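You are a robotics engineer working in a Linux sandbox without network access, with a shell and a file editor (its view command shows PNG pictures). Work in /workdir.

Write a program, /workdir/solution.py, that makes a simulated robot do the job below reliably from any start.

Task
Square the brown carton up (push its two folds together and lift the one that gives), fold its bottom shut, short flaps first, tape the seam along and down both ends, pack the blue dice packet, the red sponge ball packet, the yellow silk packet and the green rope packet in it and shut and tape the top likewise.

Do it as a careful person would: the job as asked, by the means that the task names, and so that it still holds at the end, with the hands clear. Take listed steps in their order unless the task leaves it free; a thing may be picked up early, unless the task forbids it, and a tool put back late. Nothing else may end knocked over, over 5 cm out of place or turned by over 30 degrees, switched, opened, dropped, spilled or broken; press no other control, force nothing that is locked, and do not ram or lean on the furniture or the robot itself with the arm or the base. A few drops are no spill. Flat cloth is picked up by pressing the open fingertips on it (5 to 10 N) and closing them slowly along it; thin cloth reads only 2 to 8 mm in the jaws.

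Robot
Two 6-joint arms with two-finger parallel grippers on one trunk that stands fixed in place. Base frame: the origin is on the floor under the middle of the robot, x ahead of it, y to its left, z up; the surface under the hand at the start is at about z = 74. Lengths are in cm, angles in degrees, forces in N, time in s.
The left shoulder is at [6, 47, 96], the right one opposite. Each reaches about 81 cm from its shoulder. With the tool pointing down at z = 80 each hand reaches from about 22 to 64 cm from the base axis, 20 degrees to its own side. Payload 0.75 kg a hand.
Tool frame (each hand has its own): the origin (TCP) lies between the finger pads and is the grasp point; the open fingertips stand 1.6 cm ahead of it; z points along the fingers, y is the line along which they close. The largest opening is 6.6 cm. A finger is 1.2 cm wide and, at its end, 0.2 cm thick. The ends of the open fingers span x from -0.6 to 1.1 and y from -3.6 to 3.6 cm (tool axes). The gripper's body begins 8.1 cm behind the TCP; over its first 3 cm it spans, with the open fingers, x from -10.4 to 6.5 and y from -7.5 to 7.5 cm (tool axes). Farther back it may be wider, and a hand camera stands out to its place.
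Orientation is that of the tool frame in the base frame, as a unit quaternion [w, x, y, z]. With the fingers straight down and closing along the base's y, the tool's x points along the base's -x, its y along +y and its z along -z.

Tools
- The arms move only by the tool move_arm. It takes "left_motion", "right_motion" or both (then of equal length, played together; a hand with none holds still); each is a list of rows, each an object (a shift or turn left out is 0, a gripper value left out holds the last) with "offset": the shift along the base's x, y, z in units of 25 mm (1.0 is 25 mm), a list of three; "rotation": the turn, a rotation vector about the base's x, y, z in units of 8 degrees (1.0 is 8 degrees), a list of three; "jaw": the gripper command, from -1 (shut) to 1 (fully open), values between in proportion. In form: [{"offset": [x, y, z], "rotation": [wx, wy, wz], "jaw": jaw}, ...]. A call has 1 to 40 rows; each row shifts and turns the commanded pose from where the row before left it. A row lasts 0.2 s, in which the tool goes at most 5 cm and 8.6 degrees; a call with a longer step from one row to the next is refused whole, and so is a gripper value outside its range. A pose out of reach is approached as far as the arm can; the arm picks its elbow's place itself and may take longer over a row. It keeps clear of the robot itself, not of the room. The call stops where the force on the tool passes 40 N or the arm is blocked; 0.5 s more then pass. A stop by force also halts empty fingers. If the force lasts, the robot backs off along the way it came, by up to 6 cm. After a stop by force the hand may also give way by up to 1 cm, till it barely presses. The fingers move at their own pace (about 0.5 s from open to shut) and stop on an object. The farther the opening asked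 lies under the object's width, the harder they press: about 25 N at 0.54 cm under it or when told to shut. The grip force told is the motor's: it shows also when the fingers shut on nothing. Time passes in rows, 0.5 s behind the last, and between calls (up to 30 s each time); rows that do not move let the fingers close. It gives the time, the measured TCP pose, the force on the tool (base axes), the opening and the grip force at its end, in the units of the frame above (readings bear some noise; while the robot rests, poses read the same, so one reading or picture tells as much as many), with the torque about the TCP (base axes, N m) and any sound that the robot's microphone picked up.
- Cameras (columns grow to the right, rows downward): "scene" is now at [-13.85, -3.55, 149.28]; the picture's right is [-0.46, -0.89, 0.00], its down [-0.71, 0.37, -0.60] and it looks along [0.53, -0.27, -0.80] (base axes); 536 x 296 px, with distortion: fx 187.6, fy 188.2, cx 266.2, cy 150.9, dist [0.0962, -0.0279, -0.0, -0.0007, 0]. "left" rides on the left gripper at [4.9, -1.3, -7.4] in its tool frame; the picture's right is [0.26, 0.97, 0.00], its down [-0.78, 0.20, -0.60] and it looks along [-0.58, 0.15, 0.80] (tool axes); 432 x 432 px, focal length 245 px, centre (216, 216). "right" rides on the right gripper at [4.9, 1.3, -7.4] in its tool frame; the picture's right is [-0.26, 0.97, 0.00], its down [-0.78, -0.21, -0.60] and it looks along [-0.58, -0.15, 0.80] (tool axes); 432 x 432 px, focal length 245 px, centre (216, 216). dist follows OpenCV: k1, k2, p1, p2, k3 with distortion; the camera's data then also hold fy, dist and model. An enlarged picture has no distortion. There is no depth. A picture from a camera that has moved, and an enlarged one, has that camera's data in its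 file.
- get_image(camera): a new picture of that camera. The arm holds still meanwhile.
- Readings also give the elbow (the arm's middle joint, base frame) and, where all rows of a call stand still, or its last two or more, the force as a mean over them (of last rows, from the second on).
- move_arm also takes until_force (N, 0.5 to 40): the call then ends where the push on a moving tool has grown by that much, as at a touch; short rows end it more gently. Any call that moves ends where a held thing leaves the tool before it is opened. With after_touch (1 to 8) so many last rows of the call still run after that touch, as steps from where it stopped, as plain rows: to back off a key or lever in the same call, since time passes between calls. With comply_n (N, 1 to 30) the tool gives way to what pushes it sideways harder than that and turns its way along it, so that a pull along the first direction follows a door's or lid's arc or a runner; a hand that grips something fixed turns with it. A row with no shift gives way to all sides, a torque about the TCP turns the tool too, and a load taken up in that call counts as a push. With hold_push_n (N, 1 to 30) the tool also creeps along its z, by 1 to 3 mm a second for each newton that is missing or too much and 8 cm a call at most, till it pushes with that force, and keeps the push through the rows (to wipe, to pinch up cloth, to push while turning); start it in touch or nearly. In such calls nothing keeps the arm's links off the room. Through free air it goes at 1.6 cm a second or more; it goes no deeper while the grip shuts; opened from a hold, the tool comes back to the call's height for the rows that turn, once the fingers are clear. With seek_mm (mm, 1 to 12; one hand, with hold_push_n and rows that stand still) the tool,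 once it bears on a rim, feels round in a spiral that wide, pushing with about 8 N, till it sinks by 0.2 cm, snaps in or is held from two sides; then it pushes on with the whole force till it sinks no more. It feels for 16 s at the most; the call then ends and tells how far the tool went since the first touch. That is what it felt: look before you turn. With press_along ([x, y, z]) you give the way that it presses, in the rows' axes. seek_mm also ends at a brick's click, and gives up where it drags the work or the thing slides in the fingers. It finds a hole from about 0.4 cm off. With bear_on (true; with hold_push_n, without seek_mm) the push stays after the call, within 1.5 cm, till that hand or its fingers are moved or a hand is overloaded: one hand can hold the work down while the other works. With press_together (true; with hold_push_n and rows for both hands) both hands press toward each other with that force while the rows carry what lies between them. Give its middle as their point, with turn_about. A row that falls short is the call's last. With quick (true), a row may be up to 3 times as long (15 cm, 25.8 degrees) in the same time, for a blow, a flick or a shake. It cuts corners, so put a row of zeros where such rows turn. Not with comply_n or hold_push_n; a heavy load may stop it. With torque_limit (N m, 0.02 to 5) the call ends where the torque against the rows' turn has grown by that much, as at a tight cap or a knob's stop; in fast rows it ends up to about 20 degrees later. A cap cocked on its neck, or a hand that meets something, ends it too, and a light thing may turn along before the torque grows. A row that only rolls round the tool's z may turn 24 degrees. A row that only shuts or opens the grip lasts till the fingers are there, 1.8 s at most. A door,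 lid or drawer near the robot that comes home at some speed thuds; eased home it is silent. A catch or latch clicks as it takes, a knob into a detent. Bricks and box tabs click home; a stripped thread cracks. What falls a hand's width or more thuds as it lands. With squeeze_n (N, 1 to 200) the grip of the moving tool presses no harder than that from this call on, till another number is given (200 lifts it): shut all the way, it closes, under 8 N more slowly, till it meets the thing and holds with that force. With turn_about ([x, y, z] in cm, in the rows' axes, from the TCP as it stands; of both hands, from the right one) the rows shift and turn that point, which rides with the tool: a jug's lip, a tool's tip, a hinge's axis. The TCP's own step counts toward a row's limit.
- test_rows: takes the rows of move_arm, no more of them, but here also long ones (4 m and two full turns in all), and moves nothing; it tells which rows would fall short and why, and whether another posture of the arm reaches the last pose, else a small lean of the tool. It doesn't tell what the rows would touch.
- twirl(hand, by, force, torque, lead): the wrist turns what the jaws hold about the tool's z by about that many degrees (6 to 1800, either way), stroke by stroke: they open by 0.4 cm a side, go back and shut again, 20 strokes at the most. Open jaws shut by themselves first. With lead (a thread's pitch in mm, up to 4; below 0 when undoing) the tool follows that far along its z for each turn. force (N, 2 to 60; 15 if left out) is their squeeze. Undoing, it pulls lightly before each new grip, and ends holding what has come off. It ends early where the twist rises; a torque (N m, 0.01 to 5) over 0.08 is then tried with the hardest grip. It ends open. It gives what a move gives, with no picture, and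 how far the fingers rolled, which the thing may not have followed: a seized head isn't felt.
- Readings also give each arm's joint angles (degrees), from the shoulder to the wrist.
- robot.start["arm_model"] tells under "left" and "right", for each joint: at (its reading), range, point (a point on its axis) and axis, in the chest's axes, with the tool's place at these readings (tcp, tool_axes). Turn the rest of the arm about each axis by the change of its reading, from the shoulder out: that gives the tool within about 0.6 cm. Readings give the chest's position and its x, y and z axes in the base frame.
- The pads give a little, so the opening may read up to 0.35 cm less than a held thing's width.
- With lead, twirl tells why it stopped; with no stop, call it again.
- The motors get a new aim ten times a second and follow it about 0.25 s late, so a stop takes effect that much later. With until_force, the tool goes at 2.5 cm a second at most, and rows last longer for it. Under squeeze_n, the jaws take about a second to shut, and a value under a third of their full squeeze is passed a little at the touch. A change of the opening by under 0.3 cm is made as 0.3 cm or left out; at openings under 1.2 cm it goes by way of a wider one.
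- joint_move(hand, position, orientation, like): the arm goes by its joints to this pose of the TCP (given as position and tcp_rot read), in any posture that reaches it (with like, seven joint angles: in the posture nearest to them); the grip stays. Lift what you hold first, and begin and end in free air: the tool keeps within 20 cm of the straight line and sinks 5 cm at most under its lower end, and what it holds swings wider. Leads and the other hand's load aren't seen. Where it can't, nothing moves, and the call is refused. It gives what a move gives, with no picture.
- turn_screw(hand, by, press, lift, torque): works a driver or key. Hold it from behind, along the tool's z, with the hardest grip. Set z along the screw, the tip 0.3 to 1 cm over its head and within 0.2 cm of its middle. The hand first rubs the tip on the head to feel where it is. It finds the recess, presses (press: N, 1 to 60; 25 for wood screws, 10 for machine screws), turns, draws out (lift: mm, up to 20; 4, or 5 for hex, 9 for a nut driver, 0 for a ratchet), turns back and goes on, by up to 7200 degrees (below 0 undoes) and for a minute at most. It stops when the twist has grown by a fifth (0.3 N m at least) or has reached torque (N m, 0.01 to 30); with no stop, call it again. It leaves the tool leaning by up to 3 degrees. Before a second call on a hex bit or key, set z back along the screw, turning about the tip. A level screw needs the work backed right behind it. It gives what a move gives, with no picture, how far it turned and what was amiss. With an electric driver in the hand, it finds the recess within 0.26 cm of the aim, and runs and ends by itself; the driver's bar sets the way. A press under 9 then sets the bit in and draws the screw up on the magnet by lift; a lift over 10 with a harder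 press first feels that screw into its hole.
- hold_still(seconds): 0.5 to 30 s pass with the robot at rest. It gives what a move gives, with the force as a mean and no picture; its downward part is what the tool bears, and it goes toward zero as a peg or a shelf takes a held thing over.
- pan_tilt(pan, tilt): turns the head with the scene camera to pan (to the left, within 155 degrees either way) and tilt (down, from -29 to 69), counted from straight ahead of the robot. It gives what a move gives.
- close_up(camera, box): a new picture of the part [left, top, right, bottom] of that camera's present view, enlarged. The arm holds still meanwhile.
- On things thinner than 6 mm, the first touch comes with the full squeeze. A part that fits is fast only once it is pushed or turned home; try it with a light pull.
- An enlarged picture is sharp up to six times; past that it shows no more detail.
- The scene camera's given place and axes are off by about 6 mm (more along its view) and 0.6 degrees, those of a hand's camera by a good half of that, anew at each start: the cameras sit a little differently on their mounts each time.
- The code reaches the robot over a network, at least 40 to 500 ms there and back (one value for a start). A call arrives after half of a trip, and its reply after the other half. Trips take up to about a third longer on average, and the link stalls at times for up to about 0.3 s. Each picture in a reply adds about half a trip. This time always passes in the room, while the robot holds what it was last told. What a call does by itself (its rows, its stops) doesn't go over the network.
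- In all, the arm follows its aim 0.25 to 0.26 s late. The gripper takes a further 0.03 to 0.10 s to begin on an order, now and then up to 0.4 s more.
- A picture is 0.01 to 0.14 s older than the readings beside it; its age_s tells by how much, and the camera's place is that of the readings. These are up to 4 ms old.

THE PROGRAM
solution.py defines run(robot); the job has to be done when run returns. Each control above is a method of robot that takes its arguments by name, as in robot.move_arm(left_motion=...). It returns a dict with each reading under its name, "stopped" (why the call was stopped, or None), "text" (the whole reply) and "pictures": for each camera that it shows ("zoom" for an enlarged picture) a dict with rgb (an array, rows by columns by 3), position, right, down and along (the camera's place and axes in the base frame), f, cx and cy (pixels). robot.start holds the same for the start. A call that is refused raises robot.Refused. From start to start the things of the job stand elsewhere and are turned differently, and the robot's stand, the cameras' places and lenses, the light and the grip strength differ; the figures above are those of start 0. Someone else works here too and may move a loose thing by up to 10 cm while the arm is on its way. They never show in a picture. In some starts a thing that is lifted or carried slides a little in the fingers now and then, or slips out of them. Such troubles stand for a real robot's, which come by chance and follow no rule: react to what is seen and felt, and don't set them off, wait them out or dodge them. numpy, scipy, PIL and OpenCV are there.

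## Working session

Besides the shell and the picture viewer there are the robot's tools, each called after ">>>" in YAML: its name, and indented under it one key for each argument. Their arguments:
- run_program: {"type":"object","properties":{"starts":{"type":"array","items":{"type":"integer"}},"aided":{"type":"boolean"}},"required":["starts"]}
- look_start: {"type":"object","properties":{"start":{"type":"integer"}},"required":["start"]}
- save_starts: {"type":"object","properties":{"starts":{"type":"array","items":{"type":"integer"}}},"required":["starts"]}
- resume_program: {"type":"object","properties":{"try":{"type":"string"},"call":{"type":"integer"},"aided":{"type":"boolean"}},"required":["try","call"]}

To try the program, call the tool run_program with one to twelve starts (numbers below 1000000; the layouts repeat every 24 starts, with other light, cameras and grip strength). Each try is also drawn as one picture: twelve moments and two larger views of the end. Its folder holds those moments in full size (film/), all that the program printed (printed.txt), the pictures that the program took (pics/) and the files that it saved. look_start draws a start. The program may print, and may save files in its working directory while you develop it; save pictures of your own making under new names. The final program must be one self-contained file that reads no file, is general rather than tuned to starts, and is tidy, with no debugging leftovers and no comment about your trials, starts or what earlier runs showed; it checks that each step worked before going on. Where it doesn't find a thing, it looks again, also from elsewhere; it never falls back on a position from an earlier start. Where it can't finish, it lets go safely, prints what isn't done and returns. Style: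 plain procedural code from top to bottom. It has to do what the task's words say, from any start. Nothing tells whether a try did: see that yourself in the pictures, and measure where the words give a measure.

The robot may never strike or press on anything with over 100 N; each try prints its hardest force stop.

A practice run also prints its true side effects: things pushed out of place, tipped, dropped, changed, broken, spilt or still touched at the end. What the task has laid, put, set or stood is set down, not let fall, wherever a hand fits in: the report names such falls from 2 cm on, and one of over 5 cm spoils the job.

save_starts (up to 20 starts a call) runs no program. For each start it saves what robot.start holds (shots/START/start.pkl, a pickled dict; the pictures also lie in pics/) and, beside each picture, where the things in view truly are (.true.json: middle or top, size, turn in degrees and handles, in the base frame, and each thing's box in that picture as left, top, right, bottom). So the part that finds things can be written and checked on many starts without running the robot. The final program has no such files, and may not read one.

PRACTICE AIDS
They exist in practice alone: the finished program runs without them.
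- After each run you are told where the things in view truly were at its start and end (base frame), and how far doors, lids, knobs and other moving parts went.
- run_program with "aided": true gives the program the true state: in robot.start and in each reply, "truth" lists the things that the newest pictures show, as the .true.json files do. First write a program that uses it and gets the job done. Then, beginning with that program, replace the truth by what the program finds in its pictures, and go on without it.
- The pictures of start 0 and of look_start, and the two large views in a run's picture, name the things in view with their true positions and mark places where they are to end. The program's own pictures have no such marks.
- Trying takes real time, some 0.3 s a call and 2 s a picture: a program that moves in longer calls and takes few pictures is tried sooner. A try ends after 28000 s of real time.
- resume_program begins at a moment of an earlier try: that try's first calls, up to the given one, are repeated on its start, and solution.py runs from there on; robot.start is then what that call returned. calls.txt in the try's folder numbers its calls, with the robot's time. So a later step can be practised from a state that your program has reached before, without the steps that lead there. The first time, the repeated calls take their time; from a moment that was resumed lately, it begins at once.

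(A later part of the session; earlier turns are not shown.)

```bash
cd /workdir && python3 dev/sm.py 151 | grep -v "held thing left\|: {\|tuck2.*MOVED" | cut -c1-170 | head -70
```

```text
== 151_start25 square:86 stand:140 short:155 long:275 tape:309 flip:491 pack:547 short2:798 long2:889 tape2:948 end:1146
   short [186] STOP row 4 (right hand): at 42 N call move
== 151_start26 square:86 stand:179 short:194 long:293 tape:327 flip:506 pack:562 short2:813 long2:904 tape2:963 end:1165
   survey [64] yellow [53.8 23. 75.8] 91 err [-0.1 0.1] -6
== 151_start29 square:87 stand:143 short:158
   short [191] STOP row 4 (right hand): at 40 N call move
   short [195] box [38.7 -5.8 91.6] -89 fit 0.23 err [9.8 29.9] 79 skew 7/6 [68 -81 1 2] [4 0 -1 -1] TILT 87
   short [196] box [38.8 -4.3 91.6] -87 fit 0.24 err [10. 31.4] 81 skew -9/6 [68 65 0 -1] [4 0 -1 -1] TILT 87
   short [197] box [38.7 -5.9 91.6] -88 fit 0.19 err [9.9 29.8] 80 skew 7/6 [71 -78 0 2] [4 0 -1 -1] TILT 87
   short [198] box [38.8 -4.3 91.6] -86 fit 0.24 err [10. 31.4] 82 skew -8/6 [74 69 1 -1] [4 0 -1 -1] TILT 87
   short [200] box [38.7 -5.8 91.6] -89 fit 0.23 err [9.8 29.9] 79 skew 6/6 [69 -82 0 2] [4 0 -1 -1] TILT 87
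   short [201] box [38.7 -4.6 91.6] -88 fit 0.23 err [9.9 31.1] 80 skew -12/6 [63 64 1 0] [4 0 -1 -1] TILT 87
   short [202] box [38.8 -5.8 91.6] -88 fit 0.19 err [10. 29.9] 80 skew 7/6 [70 -80 1 1] [4 0 -1 -1] TILT 87
   short [203] box [38.6 -4.6 91.6] -88 fit 0.23 err [9.8 31.1] 80 skew -12/6 [62 66 0 0] [4 0 -1 -1] TILT 87
   short [205] box [46.4 -18.3 91.6] -90 fit 0.19 err [17.5 17.4] 78 skew -13/6 [63 64 1 -3] [4 0 -1 -1] TILT 87
   short [207] box [49.4 -21.1 91.6] -91 fit 0.18 err [20.6 14.6] 77 skew -2/6 [53 74 1 -1] [4 0 -1 -1] TILT 87
   short [209] box [47.3 -17.6 91.6] -32 fit 0.19 err [18.5 18.1] -44 skew -2/6 [45 67 0 -2] [0 4 -1 -1] TILT 87
   short [211] box [50.3 -17.8 91.6] -39 fit 0.14 err [21.4 17.9] -51 skew -12/6 [42 68 -2 -2] [0 4 -1 -1] TILT 87
   short [212] TROUBLE I cannot find the box as it should stand now
== 151_start30 square:87 stand:295 short:310
   short [341] STOP row 3 (right hand): at 44 N call move
   short [347] box [34.9 -5.6 91.6] -80 fit 0.20 err [3.1 28.4] 77 skew -4/2 [68 68 -2 -1] [2 -1 -1 -1]
   short [348] box [34.7 -3.9 91.6] -78 fit 0.24 err [2.8 30.1] 79 skew -1/2 [67 75 -2 8] [2 -1 -1 -1]
   short [349] box [50.9 -12.8 91.6] -90 fit 0.22 err [19. 21.2] 67 skew 2/2 [61 64 -5 1] [2 -1 -1 -1]
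   short [350] box [50.9 -12.8 91.6] -91 fit 0.28 err [19.1 21.2] 66 skew 0/2 [62 59 -6 1] [2 -1 -1 -1]
   short [352] box [34.7 -5.2 91.6] -78 fit 0.21 err [2.9 28.8] 79 skew -9/2 [60 72 -3 10] [2 -1 -1 -1]
   short [353] box [34.3 -3.9 91.6] -89 fit 0.23 err [2.5 30.2] 68 skew -11/2 [65 69 -2 3] [2 -1 -1 -1]
   short [354] box [35.1 -3.6 91.6] -78 fit 0.27 err [3.3 30.5] 79 skew -5/2 [66 55 2 4] [2 -1 -1 -1]
   short [355] box [50.9 -5.9 91.6] -81 fit 0.22 err [19.1 28.2] 76 skew -3/2 [68 57 -2 -1] [2 -1 -1 -1]
   short [356] box [50.4 -3.2 91.6] -79 fit 0.37 err [18.6 30.9] 78 skew -1/2 [51 66 -1 0] [2 -1 -1 -1]
   short [358] box [40.1 -18.4 91.6] -80 fit 0.19 err [8.3 15.6] 77 skew -3/2 [59 69 -1 3] [2 -1 -1 -1]
   short [360] box [29.8 -20.6 91.6] 24 fit 0.41 err [-2. 13.5] 1 skew 42/2 [29 63 0 4] [-1 2 -1 -1]
   short [362] box [29.2 -19.4 91.6] 23 fit 0.40 err [-2.6 14.7] 0 skew 23/2 [62 31 -1 5] [-1 2 -1 -1]
   short [363] TROUBLE I cannot find the box as it should stand now
== 151_start31 square:67 stand:123 short:138 long:357 tape:391 flip:569 pack:625 short2:887 long2:978 tape2:1037 end:1236
   short [169] STOP row 4 (right hand): at 43 N call move
   short [174] >> heard: thud
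   short [175] box [40.8 -11. 91.6] -114 fit 0.69 err [0.9 -0.1] -0 skew 4/4 [-6 1 1 2] [0 1 -1 -1] TILT 93
   short [176] box [40.9 -11. 91.6] -114 fit 0.73 err [1. -0.] -0 skew 4/4 [-6 2 1 2] [0 2 -1 -1] TILT 93
   short [232] box [42.9 -14.6 91.6] -107 fit 0.60 err [0.9 -0.6] 10 skew 8/-1 [0 1 -1 1] [1 1 -1 -1]
   short [273] box [40. -12.1 91.6] -85 fit 0.58 err [-0.9 4.1] 0 skew 3/1 [64 72 -3 2] [50 72 -1 -1]
   tuck [292] box [46.4 -17.3 91.6] -9 fit 0.66 err [1.7 -0.5] 1 skew 2/2 [63 77 -4 1] [49 45 -4 0]
   tuck [293] box [46.4 -17.2 91.6] -8 fit 0.69 err [1.8 -0.4] 2 skew 2/2 [63 79 -4 1] [49 45 -4 0]
   pack [683] MOVED green rope packet [31.5 -5.2 75.7] [33.3, -7.6, 75.7] hand 7 ['pick', 'follow', 'move', 'call']
== 151_start33 square:87 stand:141
   square [130] STOP row 4 (left hand): at 40 N call move
   stand [154] box [50.4 -18.2 91.6] -90 fit 0.18 err [13.6 9. ] 2 skew 23/-90 [0 2 0 4] [0 0 0 0] TILT 0
   stand [155] box [48.1 -16.8 91.6] -90 fit 0.27 err [11.3 10.4] 2 skew 30/-90 [0 1 48 0] [0 0 48 0] TILT 0
   stand [168] box [49.1 -16.9 91.6] -99 fit 0.17 err [12.3 10.3] -7 skew 19/-90 [0 2 -2 1] [0 0 -2 0] TILT 0
   stand [169] box [48.2 -17. 91.6] -90 fit 0.27 err [11.4 10.2] 2 skew 29/-90 [0 1 48 -1] [0 0 48 0] TILT 0
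   stand [170] box [48.6 -17.7 91.6] -98 fit 0.23 err [11.8 9.5] -6 skew 14/-90 [2 -1 -2 0] [0 0 -2 0] TILT 0
   stand [183] box [50.2 -18.2 91.6] -92 fit 0.16 err [13.4 9. ] 0 skew 20/-90 [-1 2 0 -1] [0 0 0 0] TILT 0
   stand [184] box [50.4 -18.1 91.6] -90 fit 0.24 err [13.6 9.1] 2 skew 23/-90 [-1 -1 0 4] [0 0 0 0] TILT 0
   stand [185] TROUBLE the carton does not stay on its end
== 151_start35 square:86 stand:222 short:237 long:336 tape:370 flip:618 pack:674 short2:943
   survey [60] blue [63. 18.7 76. ] 95 err [1.2 0.4] 15
   square [139] push_folds 25 None
   tape (-1,F)F
   pack [878] MOVED stock tray [52. 17.9 74.6] [49.8, 18.0, 74.6] hand 12 ['draw_near', 'follow', 'move', 'call']
   pack [889] blue [50.2 19.6 76. ] 83 err [0.5 0.2] 7
   tuck2 [1019] box [35.3 -25.3 84.3] -1 fit 0.19 err [9.3 16.7] 88 skew 0/1 [87 -36 -30 -23] [123 58 -28 -24] TILT 100
   tuck2 [1020] box [35.2 -28.6 84.3] -2 fit 0.24 err [9.2 13.3] 87 skew -0/1 [88 60 -31 -26] [123 58 -28 -24] TILT 100
   tuck2 [1021] box [31.8 -25. 84.3] -89 fit 0.30 err [5.9 16.9] -0 skew 1/1 [82 62 -34 -30] [123 58 -28 -24] TILT 100
   tuck2 [1022] box [29.9 -25.6 84.3] -86 fit 0.30 err [4. 16.4] 3 skew -3/1 [83 62 -31 -27] [123 58 -28 -24] TILT 100
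   tuck2 [1024] box [35.2 -22.4 84.3] -1 fit 0.21 err [9.3 19.6] 88 skew 0/1 [69 -56 -30 -25] [123 58 -28 -24] TILT 100
   tuck2 [1025] box [35.2 -22.4 84.3] -1 fit 0.20 err [9.3 19.6] 88 skew 0/1 [85 -56 -30 -25] [123 58 -28 -24] TILT 100
   tuck2 [1026] box [31.8 -25.4 84.3] -89 fit 0.33 err [6. 16.6] -0 skew -1/1 [88 85 -35 -30] [123 58 -28 -24] TILT 100
   tuck2 [1027] box [30. -25.1 84.3] -87 fit 0.31 err [4.2 16.9] 2 skew 0/1 [88 57 -29 -27] [123 58 -28 -24] TILT 99
   tuck2 [1029] box [41.6 -14.7 84.3] -22 fit 0.20 err [9.3 -0.3] 28 skew -0/0 [85 65 -32 -25] [123 58 -28 -24] TILT 100
   tuck2 [1031] box [44.3 -13.8 84.3] -57 fit 0.21 err [12.2 0.7] -7 skew 1/0 [87 55 -33 -26] [123 58 -28 -24] TILT 100
```

```bash
cd /workdir && wc -l src/*.py && cat src/60_box.py
```

```text
  376 src/10_base.py
  208 src/20_see.py
  135 src/25_seebox.py
  111 src/30_calibrate.py
  243 src/50_flat.py
  374 src/60_box.py
  392 src/70_tape.py
  247 src/80_pack.py
   55 src/90_run.py
 2141 total


# ---------------------------------------------------------------- handling the box

# Headings of the box's length: across the robot for the short flaps and for packing, away from it for the rest.
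ACROSS, AWAY = -86.0, -10.0
BOX_HALF = vec(11.4, 7.8)


def box_axes():
    """The middle of the box's rim, the direction of its length and the one across it."""
    u = heading(S['box']['yaw'])
    return S['box']['rim'], u, np.cross(Z, u)


def upright():
    return S['box']['rim'][2] < RIM_UPRIGHT + 3


def work_place(yaw):
    """Where the box stands clear of the tray and as near as can be to the middle of both hands' reach."""
    def cost(p):
        faults = [2.5 - clearance(S['tray'], p, yaw, BOX_HALF),
                  S['edge'] - outline(p, yaw, (-11.4, 11.4), (-7.8, 7.8))[:, 0].min()]
        return np.maximum(faults, 0).sum() + 0.05 * norm(p - vec(41, -16, 0))

    return min((vec(x, y, 0) for x in np.arange(39, 44, 0.5) for y in np.arange(-26, -15, 0.5)), key=cost)


def cramp(p, R):
    """Above 0 where a pose of the right hand strains its arm, or comes too near to the box or the robot's stand."""
    flaps = S['box']['flaps'][2:]
    body = p + block((-10.4, -2, 6.5), (-7.5, 0, 7.5), (-8.1, -11)) @ R.T
    low = body[body[:, 2] < S['box']['rim'][2] + 1 + 7.5 * cosd(np.abs(flaps).min())]
    room = clearance(np.vstack([low, p + block((0,), (-5, 5), (-4,)) @ R.T]), S['box']['rim'], S['box']['yaw'],
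                     BOX_HALF + vec(0, 7.4 * sind(np.clip(-flaps.min(), 0, 35))))
    return max(0, strain('right', p, R)) + 2 * max(0, -room) + max(0, 15.5 - body[:, 0].min())


def roomiest(poses):
    """Which of some poses of the right hand is the least cramped, and how cramped even that one is."""
    faults = [max(cramp(p + d, R) for d in block((-0.7, 0.7), (-0.7, 0.7), (0,))) for p, R in poses]
    k = int(np.argmin([fault + 1 + R[2, 2] for fault, (_, R) in zip(faults, poses)]))
    return k, faults[k]


def drag(top, *places):
    """Presses the right fingertips on the top of a thing and drags it through some places."""
    axes = [tilted(heading(a), tilt) for a in range(-30, 196, 15) for tilt in (0, 12, 24, 36)]
    R = axes[roomiest([tool_at(top, R) for R in axes])[0]]
    press = {'hold_push_n': 10, 'press_along': [0, 0, -1]}
    travel(right=tool_at(level(top, 100), R) + (2.5,))
    come_down(right=tool_at(top + Z * 3, R), point=TIPS)
    move(right=aim('right'), still=20, **press)
    DBG('on top', at=top)
    for a, b in zip((top,) + places, places):
        shift(right=(b - a) * FLAT, step=0.8, **press)
    park('right')


def raise_tube():
    """Takes the lying tube by its upper bottom flap and stands it on its top flaps."""
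    middle, u, w = box_axes()
    skew = S['box']['skew']
    middle, goal = level(middle, TABLE + 7.85), work_place(ACROSS)
    flap = u * 7.65 * sind(skew) - w * 10.8 + Z * (15.3 * cosd(skew) - 7.65)

    def hold(angle, along, lift=2.5):
        t = angle / 90
        B = rot(Z, wrap(ACROSS - S['box']['yaw']) * t ** 3) @ rot(-u, angle)
        place = middle + (goal - middle) * vec(t, t ** 3, 0)
        place[2] = TABLE + 12.45 * sind(angle) + 7.85 * cosd(angle) + lift * min(1, 2 * t)
        return place + B @ (flap + u * along), B @ rot(-u, max(0, 22 - angle)) @ pointing(w, u)

    along = min(np.arange(-6, 3.1), key=lambda k: abs(k) / 4 + max(0, *[strain('right', *hold(a, k)) + 1 for a in (0, 90)]))
    p, R = hold(0, along)
    travel(right=[(p + Z * 18 - w * 3, hold(60, along)[1], 6.6), (p - w * 5.5 + Z * 4, R)])
    follow(right=[(p - w * k + Z * k * 0.37, R) for k in (5, 4, 2, 0)], step=1, still=1)
    jaws('right', 0, 5)
    move(right=[hold(a, along) for a in range(10, 91, 10)], step=1.5, turn=5)
    DBG('up')
    follow(right=[hold(90, along, lift) for lift in (2.5, 2.5, 1.3, 0.2)], mask=FLAT, step=0.6, still=1)
    DBG('down')
    jaws('right', 4)
    shift(right=Z * 6)
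    park('right')
    return dict(S['box'], rim=level(goal, RIM_UPSIDE_DOWN), yaw=ACROSS, lying=False)


def stand_up():
    for _ in range(3):
        S['box'] = insist('the opened carton', likeliest_box, raise_tube(), S['box'])
        if not S['box']['lying']:
            return
    raise Trouble('the carton does not stay on its end')


def move_box(goal, goal_yaw, lift):
    """Takes the standing box by its right-hand long flap to a place and a heading."""
    rim, u, w = box_axes()
    turn = wrap(goal_yaw - S['box']['yaw'])
    flare = np.clip(-S['box']['flaps'][3], 0, 30)
    out, up = (Z * cosd(a) - w * sind(a) for a in (flare, min(flare, 15)))
    hinge = -heading(S['box']['yaw'] + 90 - S['box']['skew']) * 7.65

    def held(t, height, side):
        B = rot(Z, turn * t)
        return rim + (goal - rim) * FLAT * t + B @ (hinge + up * 6.2) + Z * height, B @ pointing(-up, u * side)

    side = easiest('right', (-1, 1), lambda k: [held(t, 0, k) for t in np.linspace(0, 1, 7)])

    def hold(t, height):
        return held(t, height, side)

    R = hold(0, 0)[1]
    travel(right=(rim + hinge + out * 11.2 + Z * 4, R, 6))
    follow(right=[(rim + hinge + out * (6.2 + k), R) for k in (5, 4, 1.5, 0)], step=1, still=1)
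    jaws('right', 0, 4)
    follow(right=[hold(t, lift) for t in (0, 0.25, 0.5, 0.75, 1, 1)] + [hold(1, lift / 2), hold(1, 0)],
           mask=FLAT, step=1, turn=5)
    DBG('carried')
    jaws('right', 4)
    relax('right')
    shift(right=rot(Z, turn) @ out * 5 + Z * 2)
    park('right')
    S['box'].update(rim=level(goal, rim[2]), yaw=goal_yaw)
    see_box()


def squeeze_corners():
    """Bends a standing tube that has sprung back past square, with its two sharp corners between the open jaws."""
    rim, u, _ = box_axes()
    diagonal = u * 11.2 + heading(S['box']['yaw'] + 90 - S['box']['skew']) * 7.65
    d, half = unit(diagonal), norm(diagonal)

    def at(h, reach, option):
        return tool_at(rim - Z * 3 - d * SIDE[h] * reach, tilted(d * SIDE[h], *option)) + (3 if reach > 10.5 else 2,)

    options = [(tilt, roll) for tilt in (55, 50, 60, 65) for roll in (0, 180)]
    options = {h: easiest(h, options, lambda option: [at(h, k, option) for k in (8.4, half + 3)]) for h in HANDS}
    DBG('squeeze', options)
    travel(**{h: raised(at(h, half + 4, options[h]), 14) for h in HANDS})
    come_down(**{h: at(h, half + 2, options[h]) for h in HANDS}, point=TIPS)
    follow(**{h: [at(h, k, options[h]) for k in np.linspace(half, 8.4, 7)] for h in HANDS}, point=TIPS, step=0.6)
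    call('hold_still', seconds=20)
    DBG('squeezed')
    move(**{h: at(h, half + 3, options[h]) for h in HANDS}, step=0.4)
    park(*HANDS)
    S['box'].update(skew=-3.0, yaw=S['box']['yaw'] - 10)
    see_box()


def place_box(yaw):
    """Brings the box to the work place at a heading, and trues it up while its walls are still loose."""
    goal = work_place(yaw)
    for _ in range(5):
        box = S['box']
        loose = not upright() and box['flaps'][0] < 45
        if norm((goal - box['rim']) * FLAT) > 2 or abs(wrap(yaw - box['yaw'])) > 6:
            move_box(goal, yaw, 0.3 if S['packed'] else 3)
        elif loose and box['skew'] > 4:
            squeeze_corners()
        else:
            return


def push_short_flaps():
    """Folds both short flaps in at once, so that the box stays put."""
    rim, u, w = box_axes()

    def at(h, tilt, angle, radius, off=0.3):
        n = SIDE[h] * heading(S['box']['yaw'] - S['box']['skew'] * np.interp(angle, (16, 48), (1, 0)))
        spot = rim - Z * 0.3 - u * SIDE[h] * 11.2 + rot(np.cross(Z, n), angle) @ (Z * radius - n * off)
        return tool_at(spot, tilted(n, tilt), finger_front(0) if angle > 50 else finger_back(0)) + (6,)

    tilts = {h: easiest(h, range(41, 54, 2), lambda t: [at(h, t, 112, 4.2)]) for h in HANDS}
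    travel(**{h: at(h, tilts[h], 0, 13, 3) for h in HANDS})
    come_down(**{h: at(h, tilts[h], 0, 5.7, 1.8) for h in HANDS})
    DBG('short', tilts)
    for angles in ((0, 8, 16), (26, 37, 48), (60, 72, 84), (98, 112)):
        follow(**{h: [at(h, tilts[h], a, np.interp(a, (0, 60, 90), (5.7, 4.6, 4.2))) for a in angles] for h in HANDS},
               point=TIPS, step=0.7, turn=3)
        DBG(angles[-1])
    shift(left=Z * 6, right=Z * 6, step=1.5)
    shift(left=Z * 6 - u * 8, right=Z * 8 + u * 5)
    park(*HANDS)
    S['box']['flaps'][:2] = 62
    see_box(0, 1)


def fold_short_flaps():
    for _ in range(3):
        place_box(ACROSS)
        push_short_flaps()
        if min(S['box']['flaps'][:2]) > 40:
            return
    raise Trouble('the short flaps do not stay folded')


def tuck(end):
    """Bends a short flap far down between the jaws, so that it springs back no higher than level."""
    rim, u, w = box_axes()
    packed = bool(S['packed'])

    def at(inside, height, jaw):
        return tool_at(rim + u * end * (11.2 - inside) + Z * height, tilted(w, 10)) + (jaw,)

    travel(right=at(1.5, 10, 6.6))
    come_down(right=at(1.5, 3, 6.6), point=TIPS)
    follow(right=[at(1.5, z, 6.6) for z in (0, -2.5, -3.6)], point=TIPS, step=0.8)
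    DBG('in')
    move(right=(aim('right')[0] + u * end * 1.2, aim('right')[1], 1), step=0.3, still=6, squeeze_n=10 if packed else 200)
    DBG('tucked')
    if packed:
        call('hold_still', seconds=20)
        DBG('held')
    move(right=(aim('right')[0] - u * end * 2.5, aim('right')[1], 6), step=0.6, still=2, squeeze_n=200)
    DBG('open')
    shift(right=Z * 14, step=1.5)
    S['box']['flaps'][0 if end > 0 else 1] = 86 if packed else 96


def tuck_short_flaps():
    """A short flap that stands up would block the long ones. The near one looks higher than it is."""
    for _ in range(7):
        place_box(AWAY)
        ends = [end for end, angle, least in zip((1, -1), S['box']['flaps'], (80, 73)) if angle < least]
        if not ends:
            return
        for end in ends[:1] if S['packed'] else ends:
            tuck(end)
        park('right')
        see_box(0, 1)
    if min(S['box']['flaps'][:2]) < 68:
        raise Trouble('the short flaps spring back too far')
    place_box(AWAY)


def hold_top(along, aside, opening, push):
    """Presses the left fingertips on the folded long flaps and leaves them there."""
    rim, u, w = box_axes()
    spot = rim + u * along + w * aside

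    def at(height, tilt):
        place = spot + Z * (height + 0.2) + w * max(0, height - 2.5) * (not aside)
        return tool_at(place, tilted(heading(-75 if aside else -64), tilt), finger_front(0)) + (opening,)

    tilt = easiest('left', range(50, 65, 2), lambda t: [at(2, t)])
    travel(left=at(9, tilt))
    follow(left=[at(z, tilt) for z in (7, 6, 5, 4, 3, 2, 1, 0.3)], point=TIPS, gain=0.6, step=0.6)
    bear_down('left', push)
    S['box']['flaps'][:] = 90
    S['busy'].add('left')


def leave_top():
    let_up('left')
    park('left')
    S['busy'].discard('left')


def push_long_flaps():
    """Folds both long flaps in and leaves the left hand holding them down.

    The empty box would tip, so its flaps are pushed at once. The packed one would slide, so one hand stays it.
    """
    rim, u, w = box_axes()
    axes = {'left': tilted(heading(-78), 52), 'right': tilted(w, 48)}

    def at(h, inside, height):
        return tool_at(rim + u + w * SIDE[h] * (7.6 - inside) + Z * (height + 0.2), axes[h]) + (0,)

    def lead(**ways):
        follow(**{h: [at(h, *p) for p in points] for h, points in ways.items()}, point=TIPS, gain=0.6, step=0.7)
        DBG([w[-1] for w in ways.values()])

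    flare = dict(zip(HANDS, np.maximum(0, -S['box']['flaps'][2:])))
    out = {h: -2.5 - 7.4 * sind(flare[h]) for h in HANDS}
    under = {h: [(out[h], min(2, 7.4 * cosd(flare[h]) - 2.7))] * 2 for h in HANDS}
    rise = [(-4.3, 1.4), (-3.7, 2.3), (-3, 3.1), (-2.1, 3.7), (-1.1, 4.1), (-0.2, 4.5)]
    fold = [(0, 5), (0.8, 5), (1.6, 5), (2.4, 4.9), (3.1, 4.5), (3.7, 3.8), (4.2, 3), (4.5, 2), (4.5, 1), (4.5, 0.2), (4.5, -0.3)]
    travel(**{h: at(h, out[h] - 1.5, 11) for h in HANDS})
    come_down(**{h: at(h, out[h], 5) for h in HANDS}, point=TIPS)
    if upright() or max(flare.values()) > 20:
        lead(left=under['left'] + [(-4.4, 0.5), (-2.5, -0.3), (-1.3, -0.8), (-0.6, -0.8)],
             right=under['right'] + [(-5.4, 1.2)] + rise[:3])
        lead(right=rise[3:] + fold[1:])
        lead(left=[(-2.5, -0.3), (-3.8, 0.8)] + rise[1:] + fold[1:])
    else:
        lead(**{h: [(-1, 5)] + fold for h in HANDS})
    shift(left=Z * 4 + w * 1.5, step=1)
    shift(left=Z * 4)
    hold_top(-4.5, 0, 6.6, 18)
    DBG('held')
    shift(right=Z * 4 - w, step=1)
    shift(right=Z * 6 - w * 8)
    park('right')


def fold_long_flaps():
    for _ in range(3):
        push_long_flaps()
        shut, ajar = find_box(S['box']), find_box(dict(S['box'], flaps=vec(90, 90, 50, 50)), (2, 3))
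        box = ajar if not shut or ajar and ajar['fit'] > shut['fit'] + 0.05 else shut
        if box and min(box['flaps'][2:]) > 80 and norm(box['rim'] - S['box']['rim']) < 3.5:
            S['box'] = box
            return
        leave_top()
        S['box']['flaps'][2:] = 50
        see_box(0, 1, 2, 3)
    raise Trouble('the long flaps do not lie flat')


def turn_over():
    """Lifts the box between the open fingertips of both hands and turns it the right way up."""
    rim, u, w = box_axes()
    middle = level(rim, TABLE + 10.8)
    lag = {h: np.zeros(3) for h in HANDS}
    twist = {h: np.eye(3) for h in HANDS}
    landed = {h: -np.inf for h in HANDS}

    def at(h, roll, tilt, height, off=0.0):
        return tool_at(middle + Z * height + w * SIDE[h] * (7.85 + off), tilted(-w * SIDE[h], tilt, roll * SIDE[h])) + (6.6,)

    def carry(*points):
        """Both hands have to stay on one axis and square to the walls, or the box slips."""
        for roll, tilt, height in points:
            goals, before = {h: at(h, roll, tilt, max(height, landed[h])) for h in HANDS}, {h: pose(h)[0] for h in HANDS}
            move(**{h: (g[0] + lag[h], twist[h] @ g[1]) for h, g in goals.items()}, step=1, turn=6, still=1,
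                 hold_push_n=9, press_together=True)
            for h, g in goals.items():
                p, R = pose(h)
                miss = g[0] - p
                if height < 0 and miss[2] < -0.7 and before[h][2] - p[2] < 0.25:
                    landed[h] = max(height, landed[h])
                miss[2] *= height >= 0
                lag[h] = np.clip(lag[h] + 0.7 * (miss - w * (miss @ w)), -5, 5)
                twist[h] = turned(0.6 * rotvec(g[1] @ R.T)) @ twist[h]
            DBG_FLIP((roll, tilt, height), goals)
        DBG(points[-1])

    travel(**{h: at(h, 180, 55, 17, 5) for h in HANDS})
    come_down(8, **{h: at(h, 180, 55, 0, 1.8) for h in HANDS}, point=TIPS)
    shift(left=-w * 2.3, right=w * 2.3, step=0.5, still=2)
    lag.update({h: aim(h)[0] - at(h, 180, 55, 0)[0] for h in HANDS})
    carry(*[(180, 55, 0)] * 3)
    carry((180, 64, 2.5), (180, 74, 5), (180, 83, 7.5), (180, 90, 9), (180, 90, 9))
    carry(*[(roll, 90, 9) for roll in range(200, 361, 20)])
    carry((0, 83, 6), (0, 74, 2), (0, 67, 0), *[(0, 63 - 2 * k, -1 - 0.75 * k) for k in range(5)])
    shift(left=w * 5, right=-w * 5, step=0.7)
    shift(left=w * 3 + Z * 16, right=Z * 16 - w * 3, step=2)
    park(*HANDS)
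    S['box'].update(rim=level(rim, RIM_UPRIGHT), flaps=np.zeros(4), skew=0.0, strip=False)
    see_box()


def spread_long_flaps():
    """Bends both long flaps outward at once, to let a hand into the box."""
    rim, u, w = box_axes()
    axes = {'left': tilted(heading(-80), 40), 'right': tilted(w, 42)}

    def at(h, angle, above=0.1):
        edge = rim + w * SIDE[h] * (7.65 + 7.4 * sind(angle)) + Z * (7.4 * cosd(angle) + above)
        return tool_at(edge, axes[h], finger_front(3)) + (0,)

    travel(**{h: at(h, -8, 6) for h in HANDS})
    come_down(3, **{h: at(h, -8, 0.7) for h in HANDS}, point=TIPS)
    follow(**{h: [at(h, a) for a in np.linspace(0, 58, 8)] for h in HANDS}, gain=0.6, step=0.7)
    DBG('spread')
    relax(*HANDS)
    shift(left=Z * 7, right=Z * 7, step=1.5)
    park(*HANDS)
    S['box']['flaps'][2:] = -33
    see_box(2, 3)
```

```bash
cd /workdir && cat src/10_base.py && cat src/90_run.py
```

```text
from contextlib import suppress

import cv2
import numpy as np
from scipy import ndimage
from scipy.optimize import least_squares
from scipy.spatial.transform import Rotation

# Lengths are in cm and angles in degrees, in the base frame.
TABLE = 74.0
HANDS = ('left', 'right')
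SIDE = {'left': 1, 'right': -1}
Z = np.array([0.0, 0.0, 1.0])
FLAT = np.array([1.0, 1.0, 0.0])
TIPS = np.array([0.35, 0.0, 1.6])

# What is known about this run: readings, aims, calibration and where things are.
S = {}


class Trouble(Exception):
    """A step that did not work and that trying again did not mend."""


# ---------------------------------------------------------------- geometry

def vec(*a):
    return np.array(a, float)


def sind(a):
    return np.sin(np.radians(a))


def cosd(a):
    return np.cos(np.radians(a))


def norm(v):
    return float(np.linalg.norm(v))


def unit(v):
    return np.asarray(v, float) / norm(v)


def wrap(a, period=360, middle=0):
    return (a - middle + period / 2) % period - period / 2 + middle


def heading(a):
    return vec(cosd(a), sind(a), 0)


def bearing(v):
    return float(np.degrees(np.arctan2(v[1], v[0])))


def level(p, z):
    return vec(p[0], p[1], z)


def turned(v):
    """The matrix of a rotation vector."""
    return Rotation.from_rotvec(np.radians(v)).as_matrix()


def rot(axis, a):
    return turned(unit(axis) * a)


def rotvec(R):
    return np.degrees(Rotation.from_matrix(R).as_rotvec())


def tilted(d, tilt, roll=0):
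    """Tool axes with the fingers leaning from straight down toward the level direction d."""
    y = np.cross(Z, d)
    z = d * sind(tilt) - Z * cosd(tilt)
    return np.column_stack([np.cross(y, z), y, z]) @ rot(Z, roll)


def pointing(z, x):
    """Tool axes with the fingers along z and the tool's x as near to x as can be."""
    x = unit(x - z * (x @ z))
    return np.column_stack([x, np.cross(z, x), z])


def finger_back(s):
    """The point s cm up the fingers' edge on the side of the camera's mount, in tool axes."""
    return vec(-0.14 - 0.35 * s, 0, 1.6 - 0.94 * s)


def finger_front(s):
    """The same on the side of the hand's camera."""
    return vec(0.85 + 0.19 * s, 0, 1.6 - 0.98 * s)


def tool_at(place, R, point=TIPS):
    """The pose that puts a point of the tool, by default the fingertips, at a place."""
    return place - R @ np.asarray(point, float), R


# ---------------------------------------------------------------- the arms

def shoulder(h):
    return vec(6, 47 * SIDE[h], 96)


def forward(h, q):
    """The tool's pose at six joint angles."""
    y = vec(0, 1, 0)
    upper = turned(Z * q[0]) @ turned(y * q[1])
    fore = upper @ turned(y * q[2])
    R = fore @ turned(Z * q[3]) @ turned(y * q[4]) @ turned(Z * q[5])
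    return shoulder(h) + upper @ vec(5.96, 0, 30) + fore[:, 2] * 30 + R[:, 2] * 19.97, R


def stretch(h, p, R):
    """How far the wrist lies from the shoulder; the arm is straight at about 60."""
    return norm(p - R[:, 2] * 19.97 - shoulder(h))


def inverse(h, p, R):
    """The joint angles for a pose, with the wrist bent the way it is now."""
    w = p - R[:, 2] * 19.97 - shoulder(h)
    upper, fore, crook = np.hypot(5.96, 30), 30.0, np.arctan2(5.96, 30)
    d = min(norm(w), upper + fore - 1e-6)
    q0 = np.arctan2(w[1], w[0])
    q1 = np.arctan2(np.hypot(w[0], w[1]), w[2]) - crook
    q1 -= np.arccos((upper ** 2 + d * d - fore ** 2) / (2 * upper * d))
    q2 = np.arccos((d * d - upper ** 2 - fore ** 2) / (2 * upper * fore)) + crook
    M = Rotation.from_euler('ZY', [q0, q1 + q2]).as_matrix().T @ R
    q = np.degrees([q0, q1, q2, np.arctan2(M[1, 2], M[0, 2]),
                    np.arccos(np.clip(M[2, 2], -1, 1)), np.arctan2(M[2, 1], -M[2, 0])])
    if S['reply'][h + '_joint angles'][5] < 0:
        q[3:] = wrap(q[3] + 180), -q[4], wrap(q[5] + 180)
    return q


def corrected(h, p, R, sign):
    """Takes a pose as read to the true one (sign 1) or back (sign -1)."""
    q = inverse(h, p, R)
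    p0, R0 = forward(h, q)
    p1, R1 = forward(h, q + sign * S['offsets'][h])
    return p + p1 - p0, R1 @ R0.T @ R


def strain(h, p, R):
    """Above 0 where a pose comes close to the end of the arm's reach or of a joint."""
    q, d = inverse(h, p, R), stretch(h, p, R)
    return max(d - 57, 25 - d, (q[1] - 64) / 2.5, (abs(q[3]) - 160) / 3, (q[4] - 115) / 3, (abs(q[5]) - 165) / 3)


def easiest(h, options, poses):
    """The first option whose poses lie well within a hand's reach, or else the one nearest to that."""
    return min(options, key=lambda option: max(0, *[strain(h, *w[:2]) for w in poses(option)]))


def in_reach(h, p, R):
    out = p - R[:, 2] * 19.97 - shoulder(h)
    return p - unit(out) * max(0, norm(out) - 59.5), R


def call(name, **args):
    reply = getattr(S['robot'], name)(**args)
    if 'left_position' in reply:
        S['reply'] = reply
    return reply


def reading(h):
    w, x, y, z = S['reply'][h + '_tcp_rot']
    return np.array(S['reply'][h + '_position'], float), Rotation.from_quat([x, y, z, w]).as_matrix()


def pose(h):
    return corrected(h, *reading(h), 1)


def aim(h):
    return corrected(h, *S['aim'][h], 1)


def gap(h):
    return S['reply'][h + '_finger_gap']


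def force(h):
    return vec(*S['reply'][h + '_wrist_force'])


def heard(sound):
    return any(line.startswith('heard') and sound in line for line in S['reply']['text'].splitlines())


def move(left=None, right=None, step=3.0, turn=7.0, still=0, **options):
    """Runs each hand through its waypoints (place, axes[, opening]). False if it was stopped."""
    ways = {h: [w] if isinstance(w, tuple) else list(w) for h, w in zip(HANDS, (left, right)) if w}
    rows = {h: [] for h in ways}
    at = {h: S['aim'][h] for h in ways}
    for k in range(max(map(len, ways.values()))):
        points = {h: w[min(k, len(w) - 1)] for h, w in ways.items()}
        to = {h: in_reach(h, *corrected(h, w[0], w[1], -1)) for h, w in points.items()}
        legs = {h: (to[h][0] - at[h][0], rotvec(to[h][1] @ at[h][1].T)) for h in ways}
        n = int(np.ceil(max(max(norm(d) / step, norm(w) / turn, 0.5) for d, w in legs.values())))
        for h, (d, w) in legs.items():
            row = {'offset': (d / n / 2.5).tolist(), 'rotation': (w / n / 8).tolist()}
            if len(points[h]) > 2:
                row['jaw'] = float(np.clip(points[h][2] / 3.3 - 1, -1, 1))
            rows[h] += [row] * n
        at = to
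    rows = {h: r + [{'offset': [0, 0, 0]}] * still for h, r in rows.items()}
    for first in range(0, len(rows[next(iter(rows))]), 40):
        reply = call('move_arm', **{h + '_motion': r[first:first + 40] for h, r in rows.items()}, **options)
        short = [h for h in ways if reply['stopped'] or h + ' hand out of reach' in reply['text']]
        if short:
            break
    for h in ways:
        S['aim'][h] = reading(h) if h in short else at[h]
    if 'hold_push_n' in options:
        S['crept'] |= set(ways)
    return not short


def shift(left=None, right=None, **options):
    shifts = {h: d for h, d in zip(HANDS, (left, right)) if d is not None}
    return move(**{h: (aim(h)[0] + d, aim(h)[1]) for h, d in shifts.items()}, **options)


def jaws(h, opening, still=3, **options):
    return move(**{h: aim(h) + (opening,)}, still=still, **options)


def between(h, a, b, t):
    """The pose part of the way from a to b, with the wrist's roll kept inside its range."""
    p = a[0] + (b[0] - a[0]) * t
    axis = np.cross(a[1][:, 2], b[1][:, 2])
    angle = np.degrees(np.arctan2(norm(axis), a[1][:, 2] @ b[1][:, 2]))
    R = rot(axis, angle * t) @ a[1] if angle > 0.01 else a[1]
    roll = inverse(h, *a[:2])[5] * (1 - t) + inverse(h, *b[:2])[5] * t
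    return p, R @ rot(Z, roll - inverse(h, p, R)[5])


def travel(left=None, right=None, step=4.0, turn=8.0, **options):
    """Like move, for long ways through free air."""
    ways = {}
    for h, way in zip(HANDS, (left, right)):
        if way:
            ways[h], a = [], aim(h)
            for b in [way] if isinstance(way, tuple) else way:
                ways[h] += [between(h, a, b, t) + b[2:] for t in np.linspace(0, 1, 7)[1:]]
                a = b
    return move(**ways, step=step, turn=turn, **options)


def follow(left=None, right=None, point=(0, 0, 0), mask=1, gain=0.7, cap=4.0, lagging=False, **options):
    """Takes waypoints one call at a time, and adds to each what a point of the tool has lagged so far."""
    ways = {h: w for h, w in zip(HANDS, (left, right)) if w}
    lag = {h: (aim(h)[0] - pose(h)[0]) * lagging for h in ways}
    for points in zip(*ways.values()):
        if not move(**{h: (w[0] + lag[h],) + w[1:] for h, w in zip(ways, points)}, **options):
            return False
        for h, w in zip(ways, points):
            p, R = pose(h)
            lag[h] = lag[h] + gain * mask * (w[0] - p + (w[1] - R) @ point)
            lag[h] *= min(1, cap / max(norm(lag[h]), 1e-6))
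    return True


def come_down(height=4.0, point=(0, 0, 0), **goals):
    """Lowers hands onto their poses from above, all in one direction so that friction stays the same."""
    ways = {h: [(g[0] + Z * height * k,) + g[1:] for k in (1, 0.5, 0.15, 0)] for h, g in goals.items()}
    return follow(**ways, point=point, gain=0.8, step=1.2, still=1)


def raised(goal, height):
    return (goal[0] + Z * height,) + goal[1:]


def relax(*hands):
    """Takes the push out of hands that bear on something."""
    move(**{h: pose(h) for h in hands}, step=1)


def bear_down(h, push):
    """Has a hand that rests on something press it down, and keep pressing while the other one works."""
    move(**{h: aim(h)}, hold_push_n=push, press_along=[0, 0, -1], bear_on=True, still=20)


def let_up(h):
    shift(**{h: Z * 7}, step=1)
    reset_aim(h)


def touch_down(h, depth, push):
    """Lowers a hand till it meets something. Friction can stop it early, so it has to stop twice in one place."""
    goal, last = raised(aim(h), -depth), None
    for _ in range(7):
        if move(**{h: goal}, step=0.4, until_force=push):
            return False
        if last is not None and norm(pose(h)[0] - last) < 0.15:
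            break
        last = pose(h)[0]
    return True


def parked(h):
    return vec(27, 50 * SIDE[h], 104), tilted(heading(0), 0), 6.6


def reset_aim(h):
    """Sets a hand's aim anew in free air, as pressing with a set force shifts it by an unknown way."""
    if h in S['crept']:
        p, R = S['aim'][h]
        x, y, z, w = Rotation.from_matrix(R).as_quat().tolist()
        with suppress(S['robot'].Refused):
            call('joint_move', hand=h, position=p.tolist(), orientation=[w, x, y, z],
                 like=list(S['reply'][h + '_joint angles']))
            S['crept'].remove(h)


def park(*hands):
    """Takes empty hands up and out of the camera's view."""
    up = {h: Z * (103 - pose(h)[0][2]) for h in hands if pose(h)[0][2] < 100}
    if up:
        shift(**up)
    if hands:
        travel(**{h: parked(h) for h in hands})
    for h in hands:
        reset_aim(h)


# ---------------------------------------------------------------- the cameras

def camera(picture, error):
    """A scene picture's camera with its error of place and turn taken out."""
    axes = np.column_stack([picture['right'], picture['down'], picture['along']])
    return dict(picture, place=picture['position'] + error[:3], axes=turned(error[3:]) @ axes)


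def project(cam, points):
    d = (np.asarray(points, float) - cam['place']) @ cam['axes']
    xy = d[..., :2] / d[..., 2:]
    if 'dist' in cam:
        r2 = (xy ** 2).sum(-1, keepdims=True)
        xy = xy * (1 + cam['dist'][0] * r2 + cam['dist'][1] * r2 ** 2)
    return xy * vec(cam['f'], cam.get('fy', cam['f'])) + vec(cam['cx'], cam['cy'])


def look_at(place, half):
    """An enlarged scene picture that shows about half cm above and below a place, unless a hand is to look."""
    if S['hand looks']:
        return look_from_above(S['box']['rim'] + vec(20, 0, 0) if half > 25 and 'box' in S else place)
    cam = camera(S['scene'], S['lens'])
    rows, columns = cam['rgb'].shape[:2]
    r = half * cam['f'] / norm(place - cam['place']) * vec(columns / rows, 1)
    middle = np.clip(project(cam, place), r, vec(columns, rows) - r)
    box = [int(round(v)) for v in (*(middle - r), *(middle + r))]
    return camera(call('close_up', camera='scene', box=box)['pictures']['zoom'], S['lens'])


def hand_view(h):
    """A picture from a hand's camera, placed by where that hand truly is."""
    picture = call('get_image', camera=h)['pictures'][h]
    (p, R), (q, Q) = reading(h), pose(h)
    axes = np.column_stack([picture['right'], picture['down'], picture['along']])
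    return dict(picture, place=q + Q @ R.T @ (picture['position'] - p), axes=Q @ R.T @ axes)


def look_from_above(place):
    """A picture of a place from the nearest free hand. Of the whole table, only the part behind the box needs one."""
    h = min(HANDS, key=lambda h: (h in S['busy'], norm(place - shoulder(h))))
    d = unit((place - shoulder(h)) * FLAT)
    travel(**{h: (level(place - d * 6, 106), tilted(d, 0), 6.6)}, still=2)
    return hand_view(h)


# ---------------------------------------------------------------- the job

def begin(robot):
    S.update(robot=robot, reply=robot.start, lens=np.zeros(6), offsets={h: np.zeros(6) for h in HANDS}, busy=set(),
             crept=set(), packed=set())
    S['aim'], S['hand looks'] = {h: reading(h) for h in HANDS}, False
    park(*HANDS)
    call('pan_tilt', pan=-15, tilt=48)
    S['scene'] = call('get_image', camera='scene')['pictures']['scene']


def shut_flaps():
    fold_short_flaps()
    tuck_short_flaps()
    fold_long_flaps()


def let_go():
    """Lays down what the hands hold and takes them clear."""
    if 'right' in S['busy']:
        with suppress(Dropped):
            shift(right=Z * (108 - pose('right')[0][2]), step=1.5)
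            put_gun_back()
    relax(*HANDS)
    for h in HANDS:
        jaws(h, 6.6, squeeze_n=200)
    park(*HANDS)
    S['busy'].clear()


def run(robot):
    steps = [('finding the things', (calibrate, survey, make_room)),
             ('squaring the carton up', (square_up, stand_up)),
             ('folding its bottom shut', (shut_flaps,)),
             ('taping its bottom', (tape_seam,)),
             ('packing it', (turn_over, spread_long_flaps, pack)),
             ('folding its top shut', (shut_flaps,)),
             ('taping its top', (tape_seam,))]
    begin(robot)
    try:
        while steps:
            for action in steps[0][1]:
                action()
            steps.pop(0)
    except (Trouble, robot.Refused) as trouble:
        print(f'Stopped, as {trouble}. Not done:', ', '.join(what for what, _ in steps))
        with suppress(Trouble, robot.Refused):
            let_go()
    try:
        if 'gun home' in S:
            slide_gun(*S['gun home'])
    except (Trouble, robot.Refused) as trouble:
        print(f'The tape gun is not back at its place, as {trouble}.')
```

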